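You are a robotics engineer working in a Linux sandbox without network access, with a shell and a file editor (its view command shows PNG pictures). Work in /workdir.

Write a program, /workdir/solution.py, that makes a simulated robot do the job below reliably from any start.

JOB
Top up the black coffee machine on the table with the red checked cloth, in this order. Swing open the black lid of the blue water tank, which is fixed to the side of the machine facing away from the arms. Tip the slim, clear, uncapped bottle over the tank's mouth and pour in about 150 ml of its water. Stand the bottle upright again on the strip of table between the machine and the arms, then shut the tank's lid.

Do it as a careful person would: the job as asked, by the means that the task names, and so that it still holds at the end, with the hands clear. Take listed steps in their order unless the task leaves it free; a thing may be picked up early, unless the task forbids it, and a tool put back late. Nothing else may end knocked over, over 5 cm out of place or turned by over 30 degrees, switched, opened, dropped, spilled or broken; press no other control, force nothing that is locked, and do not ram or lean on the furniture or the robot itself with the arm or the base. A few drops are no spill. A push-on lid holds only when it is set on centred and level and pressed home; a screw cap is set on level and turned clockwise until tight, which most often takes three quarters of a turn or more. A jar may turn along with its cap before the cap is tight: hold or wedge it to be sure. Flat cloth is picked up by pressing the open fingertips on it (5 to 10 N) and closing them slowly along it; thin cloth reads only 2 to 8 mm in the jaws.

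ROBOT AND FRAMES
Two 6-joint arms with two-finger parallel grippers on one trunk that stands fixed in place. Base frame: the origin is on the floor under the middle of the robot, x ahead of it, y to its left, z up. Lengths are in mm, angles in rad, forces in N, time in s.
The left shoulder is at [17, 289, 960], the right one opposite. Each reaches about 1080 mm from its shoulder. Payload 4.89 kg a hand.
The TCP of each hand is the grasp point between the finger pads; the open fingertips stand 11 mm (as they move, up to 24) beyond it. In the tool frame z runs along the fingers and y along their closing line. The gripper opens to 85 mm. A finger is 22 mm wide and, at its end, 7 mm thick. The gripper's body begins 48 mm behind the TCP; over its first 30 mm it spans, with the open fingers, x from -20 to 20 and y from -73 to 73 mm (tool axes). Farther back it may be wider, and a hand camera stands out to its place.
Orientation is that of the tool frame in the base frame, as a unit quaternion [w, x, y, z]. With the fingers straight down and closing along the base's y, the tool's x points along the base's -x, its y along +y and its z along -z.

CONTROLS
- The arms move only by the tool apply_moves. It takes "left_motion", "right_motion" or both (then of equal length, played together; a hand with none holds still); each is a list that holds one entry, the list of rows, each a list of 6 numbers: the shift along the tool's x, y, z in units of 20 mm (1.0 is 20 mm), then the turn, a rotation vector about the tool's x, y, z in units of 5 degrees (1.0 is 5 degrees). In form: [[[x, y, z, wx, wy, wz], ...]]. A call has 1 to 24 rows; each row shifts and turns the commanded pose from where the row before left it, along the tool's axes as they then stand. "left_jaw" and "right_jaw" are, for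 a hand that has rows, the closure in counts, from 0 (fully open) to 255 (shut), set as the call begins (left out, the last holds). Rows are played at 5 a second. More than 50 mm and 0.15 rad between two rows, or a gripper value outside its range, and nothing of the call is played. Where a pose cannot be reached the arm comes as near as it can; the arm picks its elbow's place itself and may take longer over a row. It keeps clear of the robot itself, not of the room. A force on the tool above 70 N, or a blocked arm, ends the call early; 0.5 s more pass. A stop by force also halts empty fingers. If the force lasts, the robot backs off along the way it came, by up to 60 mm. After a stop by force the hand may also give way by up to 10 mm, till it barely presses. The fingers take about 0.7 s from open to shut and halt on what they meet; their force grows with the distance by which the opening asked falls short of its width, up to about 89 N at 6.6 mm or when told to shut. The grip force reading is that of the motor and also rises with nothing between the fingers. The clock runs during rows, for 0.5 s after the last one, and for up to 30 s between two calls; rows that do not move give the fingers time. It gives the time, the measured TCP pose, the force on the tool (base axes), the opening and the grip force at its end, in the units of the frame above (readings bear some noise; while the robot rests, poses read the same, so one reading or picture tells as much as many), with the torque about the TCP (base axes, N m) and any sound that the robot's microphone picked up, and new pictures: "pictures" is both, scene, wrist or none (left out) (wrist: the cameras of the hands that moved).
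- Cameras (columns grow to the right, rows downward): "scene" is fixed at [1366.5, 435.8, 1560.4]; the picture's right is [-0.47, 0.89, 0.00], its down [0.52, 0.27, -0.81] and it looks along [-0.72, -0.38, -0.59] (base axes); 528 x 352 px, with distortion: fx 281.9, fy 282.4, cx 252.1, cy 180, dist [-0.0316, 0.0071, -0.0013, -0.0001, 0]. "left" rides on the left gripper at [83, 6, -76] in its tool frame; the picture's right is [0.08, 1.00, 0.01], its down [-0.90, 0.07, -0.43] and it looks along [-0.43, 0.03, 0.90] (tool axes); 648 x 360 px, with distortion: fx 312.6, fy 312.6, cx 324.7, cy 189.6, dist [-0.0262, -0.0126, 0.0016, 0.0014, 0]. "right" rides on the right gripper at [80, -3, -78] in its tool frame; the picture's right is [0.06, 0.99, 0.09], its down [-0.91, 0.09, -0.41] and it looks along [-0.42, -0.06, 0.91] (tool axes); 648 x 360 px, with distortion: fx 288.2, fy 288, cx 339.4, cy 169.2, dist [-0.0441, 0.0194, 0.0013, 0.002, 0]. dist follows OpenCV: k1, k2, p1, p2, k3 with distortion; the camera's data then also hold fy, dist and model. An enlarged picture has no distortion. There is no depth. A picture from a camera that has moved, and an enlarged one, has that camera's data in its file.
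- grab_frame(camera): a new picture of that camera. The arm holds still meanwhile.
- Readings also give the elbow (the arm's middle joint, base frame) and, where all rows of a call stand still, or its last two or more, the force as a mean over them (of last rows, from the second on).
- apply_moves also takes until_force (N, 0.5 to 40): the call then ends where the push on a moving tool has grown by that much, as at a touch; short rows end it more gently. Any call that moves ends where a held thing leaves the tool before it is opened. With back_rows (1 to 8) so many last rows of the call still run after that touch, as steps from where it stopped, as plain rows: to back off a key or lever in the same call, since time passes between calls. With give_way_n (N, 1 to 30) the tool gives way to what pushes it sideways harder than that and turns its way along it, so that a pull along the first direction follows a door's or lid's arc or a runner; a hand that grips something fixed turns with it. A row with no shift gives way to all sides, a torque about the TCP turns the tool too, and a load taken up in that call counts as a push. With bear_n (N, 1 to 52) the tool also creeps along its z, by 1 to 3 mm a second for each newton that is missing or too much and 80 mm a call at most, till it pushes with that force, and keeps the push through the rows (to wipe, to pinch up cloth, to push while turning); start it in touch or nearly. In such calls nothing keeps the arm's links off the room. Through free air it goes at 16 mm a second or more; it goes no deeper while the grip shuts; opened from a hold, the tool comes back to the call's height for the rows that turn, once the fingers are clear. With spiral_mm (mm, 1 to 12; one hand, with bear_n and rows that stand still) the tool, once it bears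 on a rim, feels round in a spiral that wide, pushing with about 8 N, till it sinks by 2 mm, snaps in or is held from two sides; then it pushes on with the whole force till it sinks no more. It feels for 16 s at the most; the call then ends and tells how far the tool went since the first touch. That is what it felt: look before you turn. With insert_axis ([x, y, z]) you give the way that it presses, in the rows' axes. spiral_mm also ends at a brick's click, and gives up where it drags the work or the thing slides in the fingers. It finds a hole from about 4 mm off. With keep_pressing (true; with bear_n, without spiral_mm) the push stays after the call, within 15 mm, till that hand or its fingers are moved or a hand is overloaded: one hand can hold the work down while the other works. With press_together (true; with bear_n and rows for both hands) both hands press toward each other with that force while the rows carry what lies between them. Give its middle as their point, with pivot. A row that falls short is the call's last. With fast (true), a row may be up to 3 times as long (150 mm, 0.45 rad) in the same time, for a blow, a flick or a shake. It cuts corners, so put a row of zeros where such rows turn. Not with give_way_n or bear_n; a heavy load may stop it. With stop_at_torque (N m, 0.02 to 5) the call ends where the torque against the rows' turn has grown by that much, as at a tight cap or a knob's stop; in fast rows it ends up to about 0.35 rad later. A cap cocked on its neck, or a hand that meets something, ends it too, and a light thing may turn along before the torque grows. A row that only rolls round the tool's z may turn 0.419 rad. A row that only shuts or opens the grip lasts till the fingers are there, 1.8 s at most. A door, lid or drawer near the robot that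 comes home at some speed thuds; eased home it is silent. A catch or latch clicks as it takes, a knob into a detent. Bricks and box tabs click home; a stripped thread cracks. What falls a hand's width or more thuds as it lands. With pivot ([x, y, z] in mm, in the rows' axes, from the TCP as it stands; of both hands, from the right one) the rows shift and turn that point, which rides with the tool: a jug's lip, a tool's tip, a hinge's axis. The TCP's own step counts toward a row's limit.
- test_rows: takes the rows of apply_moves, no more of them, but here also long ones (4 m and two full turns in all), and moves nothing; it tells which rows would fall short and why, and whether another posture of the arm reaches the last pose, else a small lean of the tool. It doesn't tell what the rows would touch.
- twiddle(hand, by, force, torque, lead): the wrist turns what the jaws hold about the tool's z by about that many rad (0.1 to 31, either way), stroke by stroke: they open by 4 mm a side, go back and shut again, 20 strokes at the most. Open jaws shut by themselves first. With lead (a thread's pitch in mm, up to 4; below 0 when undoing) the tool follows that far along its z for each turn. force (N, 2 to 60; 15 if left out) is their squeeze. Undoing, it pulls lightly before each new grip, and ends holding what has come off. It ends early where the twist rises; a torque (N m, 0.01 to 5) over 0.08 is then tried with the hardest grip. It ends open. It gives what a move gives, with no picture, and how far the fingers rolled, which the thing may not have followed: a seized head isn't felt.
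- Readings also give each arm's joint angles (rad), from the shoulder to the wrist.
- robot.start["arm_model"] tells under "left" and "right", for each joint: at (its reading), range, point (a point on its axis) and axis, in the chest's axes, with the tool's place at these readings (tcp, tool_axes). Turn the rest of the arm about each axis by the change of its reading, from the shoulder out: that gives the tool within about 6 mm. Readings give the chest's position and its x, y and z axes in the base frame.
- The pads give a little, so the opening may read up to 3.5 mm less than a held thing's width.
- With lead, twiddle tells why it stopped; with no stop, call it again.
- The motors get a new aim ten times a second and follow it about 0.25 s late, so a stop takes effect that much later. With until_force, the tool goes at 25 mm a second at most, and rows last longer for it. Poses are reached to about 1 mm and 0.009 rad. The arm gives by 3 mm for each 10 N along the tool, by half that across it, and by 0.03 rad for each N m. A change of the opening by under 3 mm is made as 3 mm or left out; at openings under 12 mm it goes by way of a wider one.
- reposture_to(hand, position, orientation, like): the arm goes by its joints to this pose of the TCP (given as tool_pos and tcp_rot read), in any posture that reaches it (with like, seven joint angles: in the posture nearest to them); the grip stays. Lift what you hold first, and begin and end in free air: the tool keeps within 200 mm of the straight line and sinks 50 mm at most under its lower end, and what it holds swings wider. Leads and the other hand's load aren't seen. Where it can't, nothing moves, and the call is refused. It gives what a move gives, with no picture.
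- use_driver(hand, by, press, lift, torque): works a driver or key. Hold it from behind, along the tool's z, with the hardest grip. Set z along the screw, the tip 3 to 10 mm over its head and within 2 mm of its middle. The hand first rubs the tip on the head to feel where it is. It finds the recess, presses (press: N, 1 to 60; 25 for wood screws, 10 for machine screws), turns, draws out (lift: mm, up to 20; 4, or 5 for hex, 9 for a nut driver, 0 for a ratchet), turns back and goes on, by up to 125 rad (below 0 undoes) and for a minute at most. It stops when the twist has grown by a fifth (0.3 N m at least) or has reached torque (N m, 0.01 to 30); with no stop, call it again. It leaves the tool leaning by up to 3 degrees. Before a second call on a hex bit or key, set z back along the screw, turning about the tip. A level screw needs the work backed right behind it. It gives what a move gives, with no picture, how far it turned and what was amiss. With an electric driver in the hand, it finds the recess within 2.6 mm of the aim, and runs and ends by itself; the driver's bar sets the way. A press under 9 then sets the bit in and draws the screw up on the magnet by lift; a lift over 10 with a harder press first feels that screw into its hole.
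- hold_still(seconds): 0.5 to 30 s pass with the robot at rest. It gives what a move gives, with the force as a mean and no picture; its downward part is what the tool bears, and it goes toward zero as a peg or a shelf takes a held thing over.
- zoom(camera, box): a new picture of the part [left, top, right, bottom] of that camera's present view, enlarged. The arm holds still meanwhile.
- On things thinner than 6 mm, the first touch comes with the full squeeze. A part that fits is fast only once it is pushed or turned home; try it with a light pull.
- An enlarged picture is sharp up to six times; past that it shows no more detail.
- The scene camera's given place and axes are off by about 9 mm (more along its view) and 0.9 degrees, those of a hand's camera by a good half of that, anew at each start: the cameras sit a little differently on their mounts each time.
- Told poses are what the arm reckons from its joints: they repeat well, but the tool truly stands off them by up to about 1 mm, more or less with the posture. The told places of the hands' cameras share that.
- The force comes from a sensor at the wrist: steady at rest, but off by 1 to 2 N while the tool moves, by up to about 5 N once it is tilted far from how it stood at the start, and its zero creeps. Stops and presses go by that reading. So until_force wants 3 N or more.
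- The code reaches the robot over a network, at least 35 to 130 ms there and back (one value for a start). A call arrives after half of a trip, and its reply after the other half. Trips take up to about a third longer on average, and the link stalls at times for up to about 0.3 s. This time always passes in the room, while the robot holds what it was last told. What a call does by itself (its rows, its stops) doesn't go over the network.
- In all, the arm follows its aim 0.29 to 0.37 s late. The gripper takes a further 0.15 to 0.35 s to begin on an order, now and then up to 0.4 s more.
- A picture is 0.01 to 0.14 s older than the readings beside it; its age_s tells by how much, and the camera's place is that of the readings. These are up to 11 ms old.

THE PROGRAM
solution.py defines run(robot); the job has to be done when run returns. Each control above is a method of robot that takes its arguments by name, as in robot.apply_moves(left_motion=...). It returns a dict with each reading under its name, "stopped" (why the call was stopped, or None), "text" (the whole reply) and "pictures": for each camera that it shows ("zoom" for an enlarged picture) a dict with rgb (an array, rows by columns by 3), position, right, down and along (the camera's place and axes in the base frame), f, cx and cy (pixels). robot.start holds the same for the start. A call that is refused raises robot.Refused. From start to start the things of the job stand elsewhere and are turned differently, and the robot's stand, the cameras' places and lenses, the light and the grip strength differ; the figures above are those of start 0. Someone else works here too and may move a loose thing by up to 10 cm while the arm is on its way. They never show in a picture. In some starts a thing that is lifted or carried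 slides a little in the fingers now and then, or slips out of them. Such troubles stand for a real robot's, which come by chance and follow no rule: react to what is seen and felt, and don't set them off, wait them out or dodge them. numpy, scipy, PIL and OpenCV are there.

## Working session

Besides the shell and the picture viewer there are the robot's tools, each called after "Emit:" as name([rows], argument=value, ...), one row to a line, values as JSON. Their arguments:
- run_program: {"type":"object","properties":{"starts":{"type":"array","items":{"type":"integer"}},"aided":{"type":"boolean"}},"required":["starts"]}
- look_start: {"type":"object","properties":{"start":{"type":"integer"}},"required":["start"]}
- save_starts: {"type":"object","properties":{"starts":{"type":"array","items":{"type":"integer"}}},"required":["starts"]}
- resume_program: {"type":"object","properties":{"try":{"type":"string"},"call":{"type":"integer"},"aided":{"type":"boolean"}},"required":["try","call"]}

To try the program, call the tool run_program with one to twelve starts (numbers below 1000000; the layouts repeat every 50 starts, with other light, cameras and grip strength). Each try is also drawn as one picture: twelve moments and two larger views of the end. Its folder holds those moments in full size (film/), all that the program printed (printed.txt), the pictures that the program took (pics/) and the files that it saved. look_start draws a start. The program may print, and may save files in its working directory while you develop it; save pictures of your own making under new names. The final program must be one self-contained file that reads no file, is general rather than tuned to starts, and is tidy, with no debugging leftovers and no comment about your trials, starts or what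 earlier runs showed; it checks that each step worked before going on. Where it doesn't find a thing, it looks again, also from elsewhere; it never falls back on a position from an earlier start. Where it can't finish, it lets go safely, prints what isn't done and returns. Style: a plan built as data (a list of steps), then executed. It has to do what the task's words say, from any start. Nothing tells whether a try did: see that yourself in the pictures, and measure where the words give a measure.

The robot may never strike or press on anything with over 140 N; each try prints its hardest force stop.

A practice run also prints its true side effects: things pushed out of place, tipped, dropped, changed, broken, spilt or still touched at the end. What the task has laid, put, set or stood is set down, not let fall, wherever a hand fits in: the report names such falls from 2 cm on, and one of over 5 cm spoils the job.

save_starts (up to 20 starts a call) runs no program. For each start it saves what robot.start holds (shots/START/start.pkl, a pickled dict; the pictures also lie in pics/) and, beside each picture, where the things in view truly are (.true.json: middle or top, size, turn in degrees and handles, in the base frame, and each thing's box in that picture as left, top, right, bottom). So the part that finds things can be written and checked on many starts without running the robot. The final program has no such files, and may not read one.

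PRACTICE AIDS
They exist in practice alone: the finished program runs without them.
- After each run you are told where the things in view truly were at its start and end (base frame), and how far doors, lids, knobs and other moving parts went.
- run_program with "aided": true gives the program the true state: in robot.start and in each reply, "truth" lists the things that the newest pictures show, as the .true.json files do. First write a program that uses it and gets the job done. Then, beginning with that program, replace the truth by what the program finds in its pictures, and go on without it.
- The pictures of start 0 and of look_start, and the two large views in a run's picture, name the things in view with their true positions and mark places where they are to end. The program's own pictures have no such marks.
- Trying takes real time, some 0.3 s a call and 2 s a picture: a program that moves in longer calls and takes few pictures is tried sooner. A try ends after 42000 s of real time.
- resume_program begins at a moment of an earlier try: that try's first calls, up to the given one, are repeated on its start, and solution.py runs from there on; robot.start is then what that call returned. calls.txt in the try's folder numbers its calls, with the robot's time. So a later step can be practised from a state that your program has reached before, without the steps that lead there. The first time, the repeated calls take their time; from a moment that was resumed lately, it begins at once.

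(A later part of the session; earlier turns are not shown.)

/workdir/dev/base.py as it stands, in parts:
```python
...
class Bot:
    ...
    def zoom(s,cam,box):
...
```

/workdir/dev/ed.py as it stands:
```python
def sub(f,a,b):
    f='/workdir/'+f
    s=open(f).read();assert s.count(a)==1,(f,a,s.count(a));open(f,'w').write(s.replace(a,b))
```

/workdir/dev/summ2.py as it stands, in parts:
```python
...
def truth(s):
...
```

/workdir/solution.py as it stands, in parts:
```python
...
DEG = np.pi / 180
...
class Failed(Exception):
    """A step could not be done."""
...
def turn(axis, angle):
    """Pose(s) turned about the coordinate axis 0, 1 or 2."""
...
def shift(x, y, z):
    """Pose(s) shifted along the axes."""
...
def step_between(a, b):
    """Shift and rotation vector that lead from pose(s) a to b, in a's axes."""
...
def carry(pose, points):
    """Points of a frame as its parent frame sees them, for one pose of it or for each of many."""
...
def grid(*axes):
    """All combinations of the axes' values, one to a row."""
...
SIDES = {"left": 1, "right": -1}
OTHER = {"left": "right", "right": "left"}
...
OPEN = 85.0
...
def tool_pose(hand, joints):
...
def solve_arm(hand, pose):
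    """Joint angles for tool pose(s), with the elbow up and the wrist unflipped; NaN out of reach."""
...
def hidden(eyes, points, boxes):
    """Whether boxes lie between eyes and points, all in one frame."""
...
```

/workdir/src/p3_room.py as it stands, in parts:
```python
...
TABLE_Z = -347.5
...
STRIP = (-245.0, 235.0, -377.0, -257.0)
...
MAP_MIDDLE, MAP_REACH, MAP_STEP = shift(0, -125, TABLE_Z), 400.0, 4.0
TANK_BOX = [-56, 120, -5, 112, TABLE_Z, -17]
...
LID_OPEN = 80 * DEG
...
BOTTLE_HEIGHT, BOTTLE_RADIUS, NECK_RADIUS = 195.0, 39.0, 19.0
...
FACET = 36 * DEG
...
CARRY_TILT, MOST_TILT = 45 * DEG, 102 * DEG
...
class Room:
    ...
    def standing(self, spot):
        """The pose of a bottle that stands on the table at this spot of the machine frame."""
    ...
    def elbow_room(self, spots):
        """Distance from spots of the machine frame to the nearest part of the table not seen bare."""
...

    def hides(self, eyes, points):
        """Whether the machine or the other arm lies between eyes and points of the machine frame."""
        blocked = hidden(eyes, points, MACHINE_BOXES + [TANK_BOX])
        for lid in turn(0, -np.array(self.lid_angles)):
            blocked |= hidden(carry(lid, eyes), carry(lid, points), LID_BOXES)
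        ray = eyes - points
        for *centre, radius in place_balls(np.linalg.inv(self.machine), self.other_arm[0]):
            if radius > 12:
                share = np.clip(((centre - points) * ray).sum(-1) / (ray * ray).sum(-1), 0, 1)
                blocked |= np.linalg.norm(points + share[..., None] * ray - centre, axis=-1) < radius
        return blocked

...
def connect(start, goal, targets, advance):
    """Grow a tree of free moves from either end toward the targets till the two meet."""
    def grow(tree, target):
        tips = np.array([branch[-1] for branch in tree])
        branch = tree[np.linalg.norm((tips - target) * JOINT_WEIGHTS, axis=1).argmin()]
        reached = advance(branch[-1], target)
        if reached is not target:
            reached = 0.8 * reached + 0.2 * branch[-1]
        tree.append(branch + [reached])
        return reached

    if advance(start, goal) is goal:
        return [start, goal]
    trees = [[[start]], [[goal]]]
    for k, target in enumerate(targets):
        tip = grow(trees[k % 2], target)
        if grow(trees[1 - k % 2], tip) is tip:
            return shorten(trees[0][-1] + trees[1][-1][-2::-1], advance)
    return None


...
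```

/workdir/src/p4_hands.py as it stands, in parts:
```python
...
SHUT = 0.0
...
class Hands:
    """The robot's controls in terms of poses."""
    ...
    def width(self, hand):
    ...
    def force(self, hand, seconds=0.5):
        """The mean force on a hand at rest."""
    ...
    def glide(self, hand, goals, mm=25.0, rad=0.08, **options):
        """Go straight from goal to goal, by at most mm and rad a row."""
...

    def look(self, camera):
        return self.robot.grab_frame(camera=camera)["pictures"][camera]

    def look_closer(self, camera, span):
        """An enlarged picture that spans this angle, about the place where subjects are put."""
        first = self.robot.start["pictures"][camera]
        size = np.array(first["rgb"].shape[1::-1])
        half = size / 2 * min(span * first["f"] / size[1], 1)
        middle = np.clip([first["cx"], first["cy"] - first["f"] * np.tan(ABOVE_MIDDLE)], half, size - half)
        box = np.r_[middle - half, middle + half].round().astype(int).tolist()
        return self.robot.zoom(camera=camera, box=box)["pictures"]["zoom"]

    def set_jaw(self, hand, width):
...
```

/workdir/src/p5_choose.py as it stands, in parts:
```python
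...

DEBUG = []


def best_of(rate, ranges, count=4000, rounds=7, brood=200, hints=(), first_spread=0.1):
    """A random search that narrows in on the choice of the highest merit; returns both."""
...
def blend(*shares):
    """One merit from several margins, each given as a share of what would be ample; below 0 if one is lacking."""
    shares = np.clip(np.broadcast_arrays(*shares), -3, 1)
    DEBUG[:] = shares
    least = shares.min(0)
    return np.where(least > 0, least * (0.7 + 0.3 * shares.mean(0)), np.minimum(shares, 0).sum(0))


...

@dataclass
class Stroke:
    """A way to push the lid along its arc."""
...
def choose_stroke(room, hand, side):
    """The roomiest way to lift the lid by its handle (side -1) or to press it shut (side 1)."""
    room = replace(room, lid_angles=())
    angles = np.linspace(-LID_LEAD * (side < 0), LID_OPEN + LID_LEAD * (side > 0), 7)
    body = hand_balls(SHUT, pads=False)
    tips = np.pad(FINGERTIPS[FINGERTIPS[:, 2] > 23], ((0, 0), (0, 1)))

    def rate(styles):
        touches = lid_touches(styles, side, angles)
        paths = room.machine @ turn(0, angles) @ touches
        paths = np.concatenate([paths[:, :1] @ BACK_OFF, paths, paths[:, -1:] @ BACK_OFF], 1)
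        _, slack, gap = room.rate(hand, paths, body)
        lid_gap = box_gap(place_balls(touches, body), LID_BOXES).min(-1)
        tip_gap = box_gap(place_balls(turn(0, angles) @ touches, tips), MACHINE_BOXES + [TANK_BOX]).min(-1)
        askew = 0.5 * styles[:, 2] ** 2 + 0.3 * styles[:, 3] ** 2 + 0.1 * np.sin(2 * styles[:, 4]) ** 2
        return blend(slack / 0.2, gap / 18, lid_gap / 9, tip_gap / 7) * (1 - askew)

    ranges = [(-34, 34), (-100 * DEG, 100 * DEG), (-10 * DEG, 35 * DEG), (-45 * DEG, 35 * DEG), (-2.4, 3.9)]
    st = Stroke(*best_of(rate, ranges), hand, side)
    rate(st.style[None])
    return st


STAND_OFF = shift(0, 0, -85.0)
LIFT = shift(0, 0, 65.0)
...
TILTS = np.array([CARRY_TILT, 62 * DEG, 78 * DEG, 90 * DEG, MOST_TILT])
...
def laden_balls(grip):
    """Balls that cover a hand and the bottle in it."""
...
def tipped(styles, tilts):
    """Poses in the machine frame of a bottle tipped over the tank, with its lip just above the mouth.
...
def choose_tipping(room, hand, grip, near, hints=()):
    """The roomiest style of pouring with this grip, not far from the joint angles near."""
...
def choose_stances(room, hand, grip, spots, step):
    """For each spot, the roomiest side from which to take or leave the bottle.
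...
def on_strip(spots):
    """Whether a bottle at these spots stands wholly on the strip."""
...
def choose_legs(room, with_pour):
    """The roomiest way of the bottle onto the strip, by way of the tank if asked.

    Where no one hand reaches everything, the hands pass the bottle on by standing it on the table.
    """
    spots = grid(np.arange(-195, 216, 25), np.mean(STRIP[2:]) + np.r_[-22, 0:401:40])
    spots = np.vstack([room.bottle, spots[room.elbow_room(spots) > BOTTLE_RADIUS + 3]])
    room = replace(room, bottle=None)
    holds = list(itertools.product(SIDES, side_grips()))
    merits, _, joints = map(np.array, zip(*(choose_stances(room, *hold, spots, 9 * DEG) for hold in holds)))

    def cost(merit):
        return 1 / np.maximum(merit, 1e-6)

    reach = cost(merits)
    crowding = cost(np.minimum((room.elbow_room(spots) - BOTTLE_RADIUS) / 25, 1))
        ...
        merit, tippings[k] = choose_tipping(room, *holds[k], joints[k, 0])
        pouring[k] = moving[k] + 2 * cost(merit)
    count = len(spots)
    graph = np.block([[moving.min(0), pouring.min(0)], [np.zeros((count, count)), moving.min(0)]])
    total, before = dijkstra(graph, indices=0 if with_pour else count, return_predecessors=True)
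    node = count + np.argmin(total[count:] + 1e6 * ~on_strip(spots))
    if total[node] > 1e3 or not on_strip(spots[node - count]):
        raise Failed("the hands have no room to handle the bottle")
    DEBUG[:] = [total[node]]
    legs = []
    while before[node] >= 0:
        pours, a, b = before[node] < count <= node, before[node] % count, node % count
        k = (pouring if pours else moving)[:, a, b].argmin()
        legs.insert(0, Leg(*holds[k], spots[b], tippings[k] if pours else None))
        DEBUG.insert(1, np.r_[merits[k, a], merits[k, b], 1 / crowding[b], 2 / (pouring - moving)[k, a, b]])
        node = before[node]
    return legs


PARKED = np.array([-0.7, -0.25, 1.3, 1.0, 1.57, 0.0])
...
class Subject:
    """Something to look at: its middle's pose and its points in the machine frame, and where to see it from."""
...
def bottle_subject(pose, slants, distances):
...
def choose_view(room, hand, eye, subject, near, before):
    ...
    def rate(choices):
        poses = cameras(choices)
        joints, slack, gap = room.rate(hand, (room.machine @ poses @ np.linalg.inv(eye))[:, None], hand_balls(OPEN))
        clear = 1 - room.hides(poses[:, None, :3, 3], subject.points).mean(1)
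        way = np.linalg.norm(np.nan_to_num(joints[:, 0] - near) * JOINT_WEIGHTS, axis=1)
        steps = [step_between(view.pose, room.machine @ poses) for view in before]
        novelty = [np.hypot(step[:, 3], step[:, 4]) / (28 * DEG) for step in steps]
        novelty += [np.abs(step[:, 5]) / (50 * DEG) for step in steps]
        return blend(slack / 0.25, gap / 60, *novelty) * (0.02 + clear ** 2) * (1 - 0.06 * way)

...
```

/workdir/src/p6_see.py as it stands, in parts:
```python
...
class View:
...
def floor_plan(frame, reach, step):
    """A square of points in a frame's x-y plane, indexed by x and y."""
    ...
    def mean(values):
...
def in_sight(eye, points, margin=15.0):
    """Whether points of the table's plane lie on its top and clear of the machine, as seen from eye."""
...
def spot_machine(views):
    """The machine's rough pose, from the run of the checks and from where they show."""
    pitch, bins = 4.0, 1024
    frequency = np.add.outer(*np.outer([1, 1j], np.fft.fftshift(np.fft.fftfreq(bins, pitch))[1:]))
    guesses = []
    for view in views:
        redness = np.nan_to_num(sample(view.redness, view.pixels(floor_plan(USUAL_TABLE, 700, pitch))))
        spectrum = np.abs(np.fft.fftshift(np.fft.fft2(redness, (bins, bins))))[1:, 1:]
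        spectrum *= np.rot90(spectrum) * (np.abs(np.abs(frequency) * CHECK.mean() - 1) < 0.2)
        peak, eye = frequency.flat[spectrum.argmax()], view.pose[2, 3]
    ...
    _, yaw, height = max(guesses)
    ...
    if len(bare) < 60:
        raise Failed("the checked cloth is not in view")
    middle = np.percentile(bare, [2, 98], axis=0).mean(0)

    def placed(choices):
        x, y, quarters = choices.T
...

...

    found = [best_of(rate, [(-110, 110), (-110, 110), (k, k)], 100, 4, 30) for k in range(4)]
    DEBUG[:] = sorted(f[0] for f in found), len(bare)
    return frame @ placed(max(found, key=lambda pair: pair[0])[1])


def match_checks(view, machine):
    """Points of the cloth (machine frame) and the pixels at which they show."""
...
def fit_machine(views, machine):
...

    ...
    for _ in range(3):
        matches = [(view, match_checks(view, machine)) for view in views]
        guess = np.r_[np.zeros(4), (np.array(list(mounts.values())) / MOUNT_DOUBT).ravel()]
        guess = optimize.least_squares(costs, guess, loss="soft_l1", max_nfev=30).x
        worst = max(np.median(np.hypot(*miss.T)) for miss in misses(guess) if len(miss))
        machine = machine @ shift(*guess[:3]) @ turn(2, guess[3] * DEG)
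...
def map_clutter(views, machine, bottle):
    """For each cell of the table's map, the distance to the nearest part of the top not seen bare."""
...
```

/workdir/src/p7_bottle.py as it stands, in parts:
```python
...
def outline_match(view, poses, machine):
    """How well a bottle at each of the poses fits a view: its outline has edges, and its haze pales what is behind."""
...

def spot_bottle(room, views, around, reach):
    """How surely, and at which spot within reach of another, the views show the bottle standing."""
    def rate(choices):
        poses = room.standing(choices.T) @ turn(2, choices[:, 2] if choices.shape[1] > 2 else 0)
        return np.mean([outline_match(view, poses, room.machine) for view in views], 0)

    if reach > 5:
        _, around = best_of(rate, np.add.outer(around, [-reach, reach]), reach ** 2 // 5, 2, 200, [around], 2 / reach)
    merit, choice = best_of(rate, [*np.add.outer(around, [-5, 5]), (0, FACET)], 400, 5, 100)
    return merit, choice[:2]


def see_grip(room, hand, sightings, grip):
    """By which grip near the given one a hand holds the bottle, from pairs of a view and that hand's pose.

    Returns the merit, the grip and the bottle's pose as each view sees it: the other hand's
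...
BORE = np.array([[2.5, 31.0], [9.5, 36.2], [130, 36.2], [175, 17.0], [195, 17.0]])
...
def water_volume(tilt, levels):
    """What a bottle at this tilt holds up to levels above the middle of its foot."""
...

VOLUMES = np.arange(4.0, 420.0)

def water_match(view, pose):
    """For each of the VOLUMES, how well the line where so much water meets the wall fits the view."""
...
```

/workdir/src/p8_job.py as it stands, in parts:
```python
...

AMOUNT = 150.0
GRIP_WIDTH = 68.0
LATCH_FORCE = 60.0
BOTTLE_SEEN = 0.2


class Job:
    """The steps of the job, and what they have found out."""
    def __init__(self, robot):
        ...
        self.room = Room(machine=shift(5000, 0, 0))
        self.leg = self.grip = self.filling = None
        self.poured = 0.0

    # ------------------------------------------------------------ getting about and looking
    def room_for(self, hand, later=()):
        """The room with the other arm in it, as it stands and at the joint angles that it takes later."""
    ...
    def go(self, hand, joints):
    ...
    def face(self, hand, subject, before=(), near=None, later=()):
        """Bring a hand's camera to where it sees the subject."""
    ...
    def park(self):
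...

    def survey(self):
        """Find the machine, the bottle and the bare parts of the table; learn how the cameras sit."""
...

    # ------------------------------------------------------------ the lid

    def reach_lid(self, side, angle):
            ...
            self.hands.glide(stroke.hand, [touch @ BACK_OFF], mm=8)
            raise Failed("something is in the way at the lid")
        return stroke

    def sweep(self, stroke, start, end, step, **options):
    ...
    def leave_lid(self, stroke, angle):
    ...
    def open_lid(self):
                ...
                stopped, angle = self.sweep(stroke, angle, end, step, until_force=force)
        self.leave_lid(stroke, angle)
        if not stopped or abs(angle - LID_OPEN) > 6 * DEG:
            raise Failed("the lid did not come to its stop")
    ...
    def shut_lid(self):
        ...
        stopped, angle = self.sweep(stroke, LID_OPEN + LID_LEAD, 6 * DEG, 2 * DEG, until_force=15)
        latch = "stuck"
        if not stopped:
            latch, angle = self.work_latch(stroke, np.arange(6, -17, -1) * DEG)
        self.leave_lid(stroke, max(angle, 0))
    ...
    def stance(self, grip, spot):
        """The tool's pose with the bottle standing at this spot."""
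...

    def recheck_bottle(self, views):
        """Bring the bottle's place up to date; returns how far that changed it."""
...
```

```bash
cd /workdir/dev && export OMP_NUM_THREADS=1 OPENBLAS_NUM_THREADS=1 && cp -r ../src /workdir/src_bak1 && python3 - <<'E'
from ed import sub
f='src/p5_choose.py'
sub(f,"DEBUG = []\n\n\n","")
sub(f,"    DEBUG[:] = shares\n","")
sub(f,"""    st = Stroke(*best_of(rate, ranges), hand, side)
    rate(st.style[None])
    return st
""","    return Stroke(*best_of(rate, ranges), hand, side)\n")
sub(f,"    DEBUG[:] = [total[node]]\n","")
sub(f,"        DEBUG.insert(1, np.r_[merits[k, a], merits[k, b], 1 / crowding[b], 2 / (pouring - moving)[k, a, b]])\n","")
sub(f,"""    spots = grid(np.arange(-195, 216, 25), np.mean(STRIP[2:]) + np.r_[-22, 0:401:40])
    spots = np.vstack([room.bottle, spots[room.elbow_room(spots) > BOTTLE_RADIUS + 3]])
""","""    spots = np.vstack([room.bottle, free_spots(room)])
""")
sub(f,'''@dataclass
class Leg:''','''def free_spots(room):
    """Spots of the table with room for the bottle, those along the strip's middle among them."""
    spots = grid(np.arange(-195, 216, 25), np.mean(STRIP[2:]) + np.r_[-22, 0:401:40])
    return spots[room.elbow_room(spots) > BOTTLE_RADIUS + 3]


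def choose_spot(room, hand, grip, wanted):
    """The free spot nearest to the wanted one at which this grip has room to leave the bottle."""
    spots = free_spots(room)
    spots = spots[choose_stances(room, hand, grip, spots, 3 * DEG)[0] > 0]
    if not len(spots):
        raise Failed(f"the {hand} hand has no room to leave the bottle")
    return spots[np.argmin(np.linalg.norm(spots - wanted, axis=1) + 500 * (on_strip(wanted) & ~on_strip(spots)))]


@dataclass
class Leg:''')
sub(f,"""        clear = 1 - room.hides(poses[:, None, :3, 3], subject.points).mean(1)
""","""        eyes = poses[:, None, :3, 3]
        against_tank = hidden(subject.points, 3 * subject.points - 2 * eyes, [TANK_BOX])
        clear = 1 - np.maximum(room.hides(eyes, subject.points), 0.15 * against_tank).mean(1)
""")
f='src/p6_see.py'
sub(f,'''    """The machine's rough pose, from the run of the checks and from where they show."""''','''    """The machine's rough pose, from the run of the checks and from where they show; None if they don't."""''')
sub(f,'''        raise Failed("the checked cloth is not in view")''','''        return None''')
sub(f,"    DEBUG[:] = sorted(f[0] for f in found), len(bare)\n","")
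sub(f,"""        matches = [(view, match_checks(view, machine)) for view in views]
""","""        matches = [(view, match_checks(view, machine)) for view in views]
        if not any(len(points) for _, (points, _) in matches):
            raise Failed("the cloth's checks do not show clearly")
""")
f='src/p4_hands.py'
sub(f,'''    def look(self, camera):
''','''    def look(self, camera):
        self.reading = self.robot.hold_still(seconds=0.5)
''')
sub(f,'''        return self.robot.zoom(''','''        self.reading = self.robot.hold_still(seconds=0.5)
        return self.robot.zoom(''')
f='src/p7_bottle.py'
s=open('/workdir/'+f).read()
a=s.index('def spot_bottle');b=s.index('def see_grip')
s=s[:a]+'''def spot_bottle(room, views, around, reach):
    """How surely each view shows the bottle standing, at the likeliest spot within reach of another, and that spot."""
    def matches(choices):
        poses = room.standing(choices.T) @ turn(2, choices[:, 2] if choices.shape[1] > 2 else 0)
        return np.array([outline_match(view, poses, room.machine) for view in views])

    def rate(choices):
        return matches(choices).mean(0) + 0.06 * np.exp(-((choices[:, :2] - around) ** 2).sum(1) / 12 ** 2)

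    _, rough = best_of(rate, np.add.outer(around, [-reach, reach]), reach ** 2 // 5, 2, 200, [around], 2 / reach)
    _, choice = best_of(rate, [*np.add.outer(rough, [-5, 5]), (0, FACET)], 400, 5, 100)
    return matches(choice[None])[:, 0], choice[:2]


'''+s[b:]
s=s.replace("VOLUMES = np.arange(4.0, 420.0)","VOLUMES = np.arange(4.0, 450.0)")
s+='''

# ---------------------------------------------------------------- pouring by measure

AMOUNT, NEAR_ENOUGH, LARGEST_SPLASH = 150.0, 7.0, 60.0
GAUGE_TILTS = CARRY_TILT + np.array([0, 7, 14]) * DEG
SPLASH_TILTS = np.linspace(72 * DEG, MOST_TILT, 61)
ROW_TIME, WEIR_FLOW = 0.2, 0.63
WATER_SEEN = 0.04


def splash_course(tilt, rows):
    """The tilts, row by row, that tip the bottle, hold it for so many rows and tip it back."""
    ramp = tilt - np.array([12, 9, 6, 3]) * DEG
    return np.r_[ramp, np.full(rows, tilt), ramp[::-1]]


def outflow(volume, course):
    """How much of the volume runs over the bottle's lip, as over a weir, in a course of tilts."""
    levels, left = np.arange(-90, 110, 2.0), volume
    for tilt in course:
        lip = max(BORE[-2:] @ [np.cos(tilt), -np.sin(tilt)])
        head = np.interp(left, water_volume(tilt, levels), levels) - lip
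        left -= ROW_TIME * WEIR_FLOW * max(head, 0) ** 1.5
    return volume - left


class Measure:
    """Keeps count of the water that has left the bottle, and doses the next splash."""

    def __init__(self):
        self.fillings = self.flows = None
        self.poured = self.before = self.tilt = self.extra_tilt = 0.0

    def read(self, matches):
        """Take in each camera's water_match; each camera is compared with its own sight of the first filling."""
        if self.fillings is None:
            rough = VOLUMES[ndimage.gaussian_filter1d(matches.mean(0), 8).argmax()]
            matches = ndimage.gaussian_filter1d(matches, 5) - ((VOLUMES - rough) / 40) ** 4
            if matches.max(1).mean() < WATER_SEEN:
                raise Failed("the water in the bottle does not show")
            self.fillings = VOLUMES[matches.argmax(1)]
            return
        amounts = np.arange(-10, self.fillings.min())
        match = np.mean([np.interp(filling - amounts, VOLUMES, ndimage.gaussian_filter1d(match, 5))
                         for filling, match in zip(self.fillings, matches)], 0)
        best = np.argmax(match - 0.0005 * np.abs(amounts - self.poured))
        if match[best] < WATER_SEEN:
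            raise Failed("the water in the bottle does not show")
        self.poured = amounts[best]

    def next_splash(self):
        """The course of tilts for the next part of the amount, put right by how the last one came out."""
        if self.flows is not None:
            error = self.tilt - np.interp(max(self.poured - self.before, 1), self.flows, SPLASH_TILTS)
            self.extra_tilt += 0.7 * np.clip(error, -2.5 * DEG, 2.5 * DEG)
        missing = AMOUNT - self.poured
        amount = min(missing, 6 + 0.7 * missing, LARGEST_SPLASH)
        rows = int(np.clip(amount / 3.5, 4, 16))
        self.flows = [outflow(self.fillings.mean() - self.poured, splash_course(tilt, rows)) for tilt in SPLASH_TILTS]
        self.tilt = np.interp(amount, self.flows, SPLASH_TILTS)
        self.before, self.poured = self.poured, self.poured + amount
        return splash_course(min(self.tilt + self.extra_tilt, MOST_TILT), rows)
'''
open('/workdir/'+f,'w').write(s)

f='src/p8_job.py'
s=open('/workdir/'+f).read()
s=s.replace("AMOUNT = 150.0\n","").replace("BOTTLE_SEEN = 0.2\n","BOTTLE_SEEN = 0.2\nLOOKOUTS = PARKED + np.array([[0.9, 0, -0.2, -0.1, 0, 0], [0.4, 0, -0.2, 0.1, 0, 0]])\n")
s=s.replace("""        self.leg = self.grip = self.filling = None
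        self.poured = 0.0
""","""        self.leg = self.grip = None
        self.measure = Measure()
""")
a=s.index('    def survey');b=s.index('    # ------------------------------------------------------------ the lid')
s=s[:a]+'''    def look_around(self):
        """Find the machine roughly; returns the views that it took."""
        views = [self.look(camera) for camera in self.mounts]
        machine = spot_machine(views)
        for lookout, hand in itertools.product(LOOKOUTS, SIDES):
            if machine is None:
                self.go(OTHER[hand], PARKED)
                self.go(hand, lookout)
                views.append(self.look(hand))
                machine = spot_machine(views)
        if machine is None:
            raise Failed("the checked cloth is not in view")
        self.room.machine, _ = fit_machine(views, machine)
        return views

    def survey(self):
        """Find the machine, the bottle and the bare parts of the table; learn how the cameras sit."""
        self.mounts.update({camera: np.zeros(6) for camera in self.mounts})
        first, views = self.look_around(), []
        points = floor_plan(MAP_MIDDLE, 270, 77).reshape(-1, 3)
        table = Subject(MAP_MIDDLE, points[in_sight(points + Z, points)], (5 * DEG, 55 * DEG), (480, 750))
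        for hand in SIDES:
            self.go(OTHER[hand], PARKED)
            for _ in range(4):
                self.face(hand, table, [view for view in first + views if view.camera == hand])
                views.append(self.look(hand))
            self.room.machine, miss = fit_machine(first + views, self.room.machine)
        again = spot_machine(first + views)
        if miss > 2.5 or again is None or np.linalg.norm(step_between(again, self.room.machine)[:2]) > 30:
            raise Failed("the views disagree on the machine's place")
        merits, spot = spot_bottle(self.room, views, MAP_MIDDLE[:2, 3], 250)
        if (merits > BOTTLE_SEEN).sum() < 2:
            raise Failed("the bottle is not in view")
        self.room.bottle, self.room.clutter = spot, map_clutter(first + views, self.room.machine, spot)

'''+s[b:]
s=s.replace('''        self.leave_lid(stroke, angle)
        if not stopped or''','''        self.leave_lid(stroke, angle)
        if not stopped or''')
s=s.replace('''            raise Failed("something is in the way at the lid")
        return stroke''','''            raise Failed("something is in the way at the lid")
        self.room.lid_angles = tuple(np.linspace(0, LID_OPEN, 5))
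        return stroke''')
s=s.replace('''        latch = "stuck"
        if not stopped:
            latch, angle''','''        latch = "clicked" if "click" in self.hands.reading["text"] else "stuck" if stopped else "free"
        if latch == "free":
            latch, angle''')
a=s.index('    def recheck_bottle')
s=s[:a]+'''    def find_bottle(self, hand, near=None):
        """Look toward the bottle from one side after another till two views agree on where it stands."""
        self.go(OTHER[hand], PARKED)
        views = []
        for reach in 130, 130, 130, 130, 350, 350:
            subject = bottle_subject(shift(*self.room.bottle, TABLE_Z), (45 * DEG, 80 * DEG), (180 + reach, 360 + reach))
            self.face(hand, subject, views[-2:], near)
            views.append(self.look(hand))
            merits, spot = spot_bottle(self.room, views[-2:], self.room.bottle, reach)
            if merits[-1] > BOTTLE_SEEN:
                self.room.bottle = spot
                if len(views) > 1 and merits[0] > BOTTLE_SEEN:
                    return
        raise Failed("the bottle is not seen standing on the table")

    def sees_bottle(self, hand):
        """Whether the bottle stands where the hand expects it; its place is put right across the line of sight."""
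        view = self.look(hand)
        merits, spot = spot_bottle(self.room, [view], self.room.bottle, 130)
        if merits[0] < BOTTLE_SEEN:
            return False
        if np.linalg.norm(spot - self.room.bottle) > 15:
            self.room.bottle = spot
            return False
        across = (np.linalg.inv(self.room.machine) @ self.hands.pose(hand))[:2, 1]
        self.room.bottle = self.room.bottle + 0.7 * across * (across @ (spot - self.room.bottle))
        return True

    def holds_bottle(self):
        return GRIP_WIDTH + 3.5 < self.hands.width(self.leg.hand) < OPEN - 3

    def let_go(self, stance):
        """Open the hand that works on the bottle and draw it straight back."""
        hand = self.leg.hand
        self.hands.set_jaw(hand, OPEN)
        if self.hands.width(hand) < OPEN - 3:
            raise Failed(f"the {hand} hand did not open")
        self.grip = None
        if self.hands.glide(hand, [stance @ STAND_OFF], mm=8):
            raise Failed(f"the {hand} hand cannot draw back from the bottle")

    def pick_up(self):
        """Close in on the bottle with an eye on it, grip it and lift it."""
        hands, hand, grip = self.hands, self.leg.hand, self.leg.grip
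        planned = self.room.bottle
        self.find_bottle(hand, solve_arm(hand, self.stance(grip, planned)))
        if np.linalg.norm(self.room.bottle - planned) > 15:
            raise Failed("the bottle has been moved")
        pose = self.stance(grip, self.room.bottle)
        self.go(hand, solve_arm(hand, pose @ STAND_OFF))
        for back in 50, 0:
            if not self.sees_bottle(hand):
                self.let_go(pose)
                raise Failed("the bottle has been moved")
            pose[:3, 3] = carry(self.room.standing(self.room.bottle), grip[:3, 3])
            if hands.glide(hand, pose @ shift(0, 0, [-back - 40, -back]), mm=5, until_force=5):
                self.let_go(pose)
                raise Failed("something is in the way at the bottle")
        hands.set_jaw(hand, GRIP_WIDTH)
        if self.holds_bottle():
            hands.glide(hand, [LIFT @ pose], mm=5)
        if not self.holds_bottle():
            self.let_go(pose)
            raise Failed("the bottle did not stay in the hand")
        self.grip, self.room.bottle = grip, None

    def put_down(self):
        """Set the bottle upright, lower it till the table is felt, and let go."""
        hands, hand = self.hands, self.leg.hand
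        self.go(OTHER[hand], PARKED)
        spot = choose_spot(self.room_for(hand), hand, self.grip, self.leg.spot)
        pose = self.stance(self.grip, spot)
        self.go(hand, solve_arm(hand, LIFT @ pose))
        merit, grip, _ = see_grip(self.room, hand, [(self.look(hand), hands.pose(hand))], self.grip)
        if merit > BOTTLE_SEEN:
            pose, self.grip = pose @ np.linalg.inv(self.grip) @ grip, grip
        hands.glide(hand, [LIFT @ pose], mm=5, rad=0.03)
        touched = hands.glide(hand, [shift(0, 0, -30) @ pose], mm=2, until_force=4)
        height = hands.pose(hand)[2, 3] - pose[2, 3]
        if not touched or height > 18:
            hands.glide(hand, [LIFT @ pose], mm=5)
            self.grip = shift(0, 0, height * bool(touched)) @ self.grip
            self.room.block(spot)
            raise Failed("the bottle did not meet the table at the expected height")
        self.room.bottle = spot
        self.let_go(hands.aim[hand])
        if not self.sees_bottle(hand):
            self.find_bottle(hand)

    def take_bottle(self):
        """Get the bottle into the hand that is to pour."""
        if self.grip is not None:
            self.put_down()
        for self.leg in choose_legs(self.room, with_pour=True):
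            self.pick_up()
            if self.leg.tipping is not None:
                return
            self.put_down()

    def stand_bottle(self):
        """Leave the bottle standing on the strip."""
        if self.grip is not None:
            self.put_down()
        else:
            self.find_bottle(self.leg.hand)
        if not on_strip(self.room.bottle):
            for self.leg in choose_legs(self.room, with_pour=False):
                self.pick_up()
                self.put_down()
        if not on_strip(self.room.bottle):
            raise Failed("the bottle stands beside the strip")

    # ------------------------------------------------------------ the water

    def tip(self, tilts):
        """Lead the bottle over the tank through these tilts, one row for each where they lie close."""
        poses = self.room.machine @ tipped(self.leg.tipping, tilts) @ self.grip
        stopped = self.hands.glide(self.leg.hand, poses)
        if stopped or not self.holds_bottle():
            raise Failed(f"the bottle could not be tipped: {stopped or 'it has left the hand'}")

    def tip_to(self, end):
        start = np.arccos(self.hands.aim[self.leg.hand][2, :3] @ self.grip[2, :3])
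        self.tip(np.linspace(start, end, int(abs(end - start) / (3 * DEG)) + 2))

    def present(self):
        """Hold the bottle aslant over the tank and turn the other hand's camera on it; returns what that faces."""
        hand = self.leg.hand
        merit, tipping = choose_tipping(self.room, hand, self.grip, self.hands.joints(hand), [self.leg.tipping])
        if merit <= 0:
            self.put_down()
            raise Failed("the bottle sits badly in the hand")
        self.leg.tipping = tipping
        joints = solve_arm(hand, self.room.machine @ tipped(tipping, TILTS) @ self.grip)
        self.go(OTHER[hand], PARKED)
        self.go(hand, joints[0])
        subject = bottle_subject(tipped(tipping, GAUGE_TILTS.mean())[0], (62 * DEG, 105 * DEG), (340, 720))
        self.face(OTHER[hand], subject, later=joints)
        return subject

    def gauge(self, subject):
        """See with both hands' cameras, at several tilts, how the bottle sits and how much water it holds."""
        hand, sightings = self.leg.hand, []
        for tilt in GAUGE_TILTS:
            self.tip_to(tilt)
            sightings += [(view, self.hands.pose(hand)) for view in (self.look(hand), self.look(OTHER[hand], subject))]
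        merit, grip, poses = see_grip(self.room, hand, sightings, self.grip)
        if merit < BOTTLE_SEEN:
            raise Failed("the bottle does not show in the hand")
        self.grip = grip
        matches = [water_match(view, pose) for (view, _), pose in zip(sightings, poses)]
        self.measure.read(np.reshape(matches, (len(GAUGE_TILTS), 2, -1)).mean(0))

    def splash(self):
        """Tip the bottle for a moment, if it has room for that as it now sits."""
        path = self.room.machine @ tipped(self.leg.tipping[None], TILTS) @ self.grip
        if self.room_for(self.leg.hand).rate(self.leg.hand, path, laden_balls(self.grip))[2] <= 0:
            raise Failed("the bottle has slid in the hand")
        course = self.measure.next_splash()
        self.tip_to(course[0])
        self.tip(course[1:])

    def pour(self):
        """Pour splash by splash, gauging the water in between, till the amount is in the tank."""
        if self.grip is None or self.leg.tipping is None:
            self.take_bottle()
        subject = self.present()
        try:
            for _ in range(8):
                self.gauge(subject)
                if self.measure.poured > AMOUNT - NEAR_ENOUGH:
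                    print(f"Poured {self.measure.poured:.0f} ml.")
                    return
                self.splash()
            raise Failed(f"only {self.measure.before:.0f} ml have run out")
        finally:
            if self.holds_bottle():
                self.tip_to(CARRY_TILT)

    # ------------------------------------------------------------ after a mishap

    def recover(self):
        """Take stock after a failed attempt: a bottle that has left the hand is sought below it."""
        if self.grip is not None and not self.holds_bottle():
            bottle = np.linalg.inv(self.room.machine) @ self.hands.pose(self.leg.hand) @ np.linalg.inv(self.grip)
            self.grip, self.room.bottle = None, bottle[:2, 3]
            self.hands.set_jaw(self.leg.hand, OPEN)

    def give_up(self):
        if self.grip is not None:
            self.put_down()
        self.park()


# ---------------------------------------------------------------- the plan

@dataclass
class Step:
    """One step of the job; unless it is vital, the steps after it are done even if it fails."""
    name: str
    action: object
    attempts: int = 3
    vital: bool = True


PLAN = [
    Step("find the machine and the bottle", Job.survey),
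    Step("open the tank's lid", Job.open_lid),
    Step("pick up the bottle", Job.take_bottle, attempts=6),
    Step(f"pour {AMOUNT:.0f} ml into the tank", Job.pour, attempts=4, vital=False),
    Step("stand the bottle on the strip", Job.stand_bottle, attempts=5),
    Step("shut the tank's lid", Job.shut_lid),
    Step("move the hands clear", Job.park),
]
GIVE_UP = Step("let go and move the hands clear", Job.give_up)


def carry_out(step, job, robot):
    """Try a step till it works or its attempts are used up; returns whether it worked."""
    for _ in range(step.attempts):
        try:
            job.recover()
            step.action(job)
            return True
        except (Failed, robot.Refused) as trouble:
            print(f"Could not {step.name}: {trouble}.")
    return False


def run(robot):
    job, undone = Job(robot), []
    for k, step in enumerate(PLAN):
        if not carry_out(step, job, robot):
            undone.append(step)
            if step.vital:
                undone += PLAN[k + 1:-1]
                if not carry_out(GIVE_UP, job, robot):
                    undone.append(GIVE_UP)
                break
    print("Not done: " + "; ".join(step.name for step in undone) + "." if undone else "The job is done.")
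'''
open('/workdir/'+f,'w').write(s)
sub('src/p3_room.py','''    def hides(self''','''    def block(self, spot):
        """Count a spot of the table as not bare."""
        cells = floor_plan(MAP_MIDDLE, MAP_REACH, MAP_STEP)[..., :2]
        self.clutter = np.minimum(self.clutter, np.maximum(np.linalg.norm(cells - spot, axis=-1) - BOTTLE_RADIUS, 0))

    def hides(self''')
E
cat > rec.py <<'E'


import pickle,sys,time
np.set_printoptions(suppress=True,linewidth=200,precision=2)
class Spy:
    def __init__(s,robot):
        s.robot=robot;s.start=robot.start;s.truth={t['name']:t for t in robot.start.get('truth',[])};s.fresh=[]
    def __getattr__(s,k):
        f=getattr(s.robot,k)
        if k not in('grab_frame','zoom','apply_moves'):return f
        def g(**kw):
            r=f(**kw)
            if k=='apply_moves':
                if r['stopped']:print('   stop',r['t'],r['stopped'])
                for l in r['text'].split('\n'):
                    if 'thud' in l or 'click' in l:print('   heard',r['t'],l)
            else:s.truth.update({t['name']:t for t in r.get('truth',[])});s.fresh=[t['name'] for t in r.get('truth',[])]
            return r
        return g
JOB=[]
def _truth():
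    r=JOB[0].hands.robot;return r.truth.get('soda bottle')
def _look(s,camera,at=None,old=Job.look):
    JOB[:]=[s];pic=[];h=s.hands;a,b=Hands.look,Hands.look_closer;s.n=getattr(s,'n',0)
    h.look=lambda *x:pic.append(a(h,*x)) or pic[-1];h.look_closer=lambda *x:pic.append(b(h,*x)) or pic[-1]
    v=old(s,camera,at);f=sys._getframe(1)
    while f.f_code.co_name[0]=='<':f=f.f_back
    tag=f.f_code.co_name
    if tag!='__init__':
        pickle.dump(dict(tag=tag,zoom=at is not None,camera=camera,picture=pic[0],truth=dict(h.robot.truth),fresh=h.robot.fresh,reading={k:v for k,v in h.reading.items() if k not in('pictures','truth')},grip=s.grip,hand=s.leg and s.leg.hand,grip0=s.leg and s.leg.grip,bottle=s.room.bottle),open(f'{s.n:03d}_{tag}_{camera}.pkl','wb'));s.n+=1
    return v
Job.look=_look
def _spot(room,views,around,reach,old=spot_bottle):
    me,sp=old(room,views,around,reach);b=_truth();t=carry(np.linalg.inv(room.machine),b['centre'])[:2] if b else around
    print(JOB[0].n-1,sys._getframe(1).f_code.co_name,me,sp,'err',sp-t,'MOVED %s'%(t-around) if np.linalg.norm(t-around)>8 and reach!=250 else '');return me,sp
spot_bottle=_spot
def _grip(room,hand,S,grip,old=see_grip):
    me,g,P=old(room,hand,S,grip);b=_truth();g0=JOB[0].leg.grip
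    def err(g):
        B=S[-1][1]@np.linalg.inv(g);return np.r_[carry(np.linalg.inv(B),b['centre'])-[0,0,97.5],b['tilt']-np.arccos(min(1,B[2,2]))/DEG] if b else None
    print(JOB[0].n-1,'grip %.2f'%me,'slide',step_between(g0,g)/[1,1,1,DEG,DEG,DEG],'err',err(g),'first',err(g0),JOB[0].hands.width(hand));return me,g,P
see_grip=_grip
def _read(s,matches,old=Measure.read):
    m=ndimage.gaussian_filter1d(matches,5);print('WATER',VOLUMES[m.argmax(1)],m.max(1),'expected %.0f'%s.poured,end=' ')
    try:old(s,matches)
    finally:print('fill',s.fillings,'poured',s.poured,'tilt %.1f extra %.1f'%(s.tilt/DEG,s.extra_tilt/DEG))
Measure.read=_read
def _fit(views,machine,old=fit_machine):
    m,w=old(views,machine);T=JOB[0].hands.robot.truth
    print('fit',len(views),'%.2f'%w,carry(np.linalg.inv(m),T['water tank lid']['pivot']) if 'water tank lid' in T else m[:3,3]);return m,w
fit_machine=_fit
def _legs(room,with_pour,old=choose_legs):
    L=old(room,with_pour)
    for l in L:print('leg',l.hand,l.grip[2],l.spot,l.tipping)
    return L
choose_legs=_legs
def _jaw(s,hand,width,old=Hands.set_jaw):
    j=JOB[0]
    if j.leg is not None and width==GRIP_WIDTH:print('empty',s.force(hand,1))
    old(s,hand,width)
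    if j.leg is not None and width!=SHUT:print('jaw',s.width(hand),s.reading[hand+'_gripper_force'],s.force(hand,1))
Hands.set_jaw=_jaw
def _pick(s,old=Job.pick_up):
    old(s);print('lifted',s.hands.force(s.leg.hand,1))
Job.pick_up=_pick
def _carry(step,job,robot,old=carry_out):
    t=time.time();ok=old(step,job,robot);print('--',step.name,ok,round(time.time()-t),job.hands.reading['t'],flush=True)
    if step is PLAN[0]:pickle.dump((job.room.machine,job.mounts),open('cal.pk','wb'))
    pickle.dump({k:(v.__dict__ if hasattr(v,'__dict__') else v) for k,v in job.__dict__.items() if k!='hands'},open(f'state_{step.action.__name__}.pk','wb'))
    return ok
carry_out=_carry
def run(robot,old=run):
    old(Spy(robot))
E
cd .. && cat src/p*.py dev/rec.py > solution.py && python3 -c "
import solution as s,numpy as np,time
np.set_printoptions(suppress=True,precision=2)
for h in s.SIDES:
  for l in s.LOOKOUTS:print(s.tool_pose(h,l)[:3].ravel())
for V in (170,210,280,400):
  for off in (-2,0,2):
    m=s.Measure();m.fillings=np.array([V,V]);v=V;o=[]
    while V-v<143 and len(o)<8:
        t=time.time();c=m.next_splash();v-=s.outflow(v,c+off*s.DEG);m.poured=V-v;o.append((round(c.max()/s.DEG,1),round(m.poured)))
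    print(V,off,o,round(time.time()-t,1))
"; python3 -m pyflakes solution.py 2>&1 | head
```

```text
[  -0.98    0.2     0.05  328.66    0.2     0.98   -0.01  228.62   -0.05   -0.     -1.   1393.8 ]
[  -0.93   -0.3     0.24  430.32   -0.29    0.96    0.07  394.09   -0.25   -0.     -0.97 1420.76]
[  -0.98   -0.2     0.05  328.66   -0.2     0.98    0.01 -228.62   -0.05    0.     -1.   1393.8 ]
[  -0.93    0.3     0.24  430.32    0.29    0.96   -0.07 -394.09   -0.25    0.     -0.97 1420.76]
170 -2 [(np.float64(95.4), 41), (np.float64(99.7), 96), (np.float64(102.0), 125), (np.float64(102.0), 133), (np.float64(102.0), 136), (np.float64(102.0), 139), (np.float64(102.0), 141), (np.float64(102.0), 143)] 0.3
170 0 [(np.float64(95.4), 60), (np.float64(100.0), 120), (np.float64(102.0), 136), (np.float64(102.0), 142), (np.float64(102.0), 145)] 0.3
170 2 [(np.float64(95.4), 79), (np.float64(100.6), 138), (np.float64(100.6), 144)] 0.2
210 -2 [(np.float64(92.9), 40), (np.float64(96.8), 95), (np.float64(100.3), 138), (np.float64(101.4), 150)] 0.2
210 0 [(np.float64(92.9), 60), (np.float64(96.7), 120), (np.float64(99.7), 147)] 0.3
210 2 [(np.float64(92.9), 81), (np.float64(96.4), 140), (np.float64(97.1), 151)] 0.3
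280 -2 [(np.float64(89.2), 36), (np.float64(92.4), 90), (np.float64(95.4), 136), (np.float64(96.6), 150)] 0.3
280 0 [(np.float64(89.2), 60), (np.float64(92.3), 120), (np.float64(94.7), 147)] 0.3
280 2 [(np.float64(89.2), 84), (np.float64(92.0), 142), (np.float64(91.6), 151)] 0.3
400 -2 [(np.float64(83.8), 36), (np.float64(86.8), 88), (np.float64(89.1), 135), (np.float64(90.3), 150)] 0.3
400 0 [(np.float64(83.8), 60), (np.float64(86.5), 120), (np.float64(88.3), 147)] 0.3
400 2 [(np.float64(83.8), 87), (np.float64(85.9), 144)] 0.5
python3.13: No module named pyflakes
```

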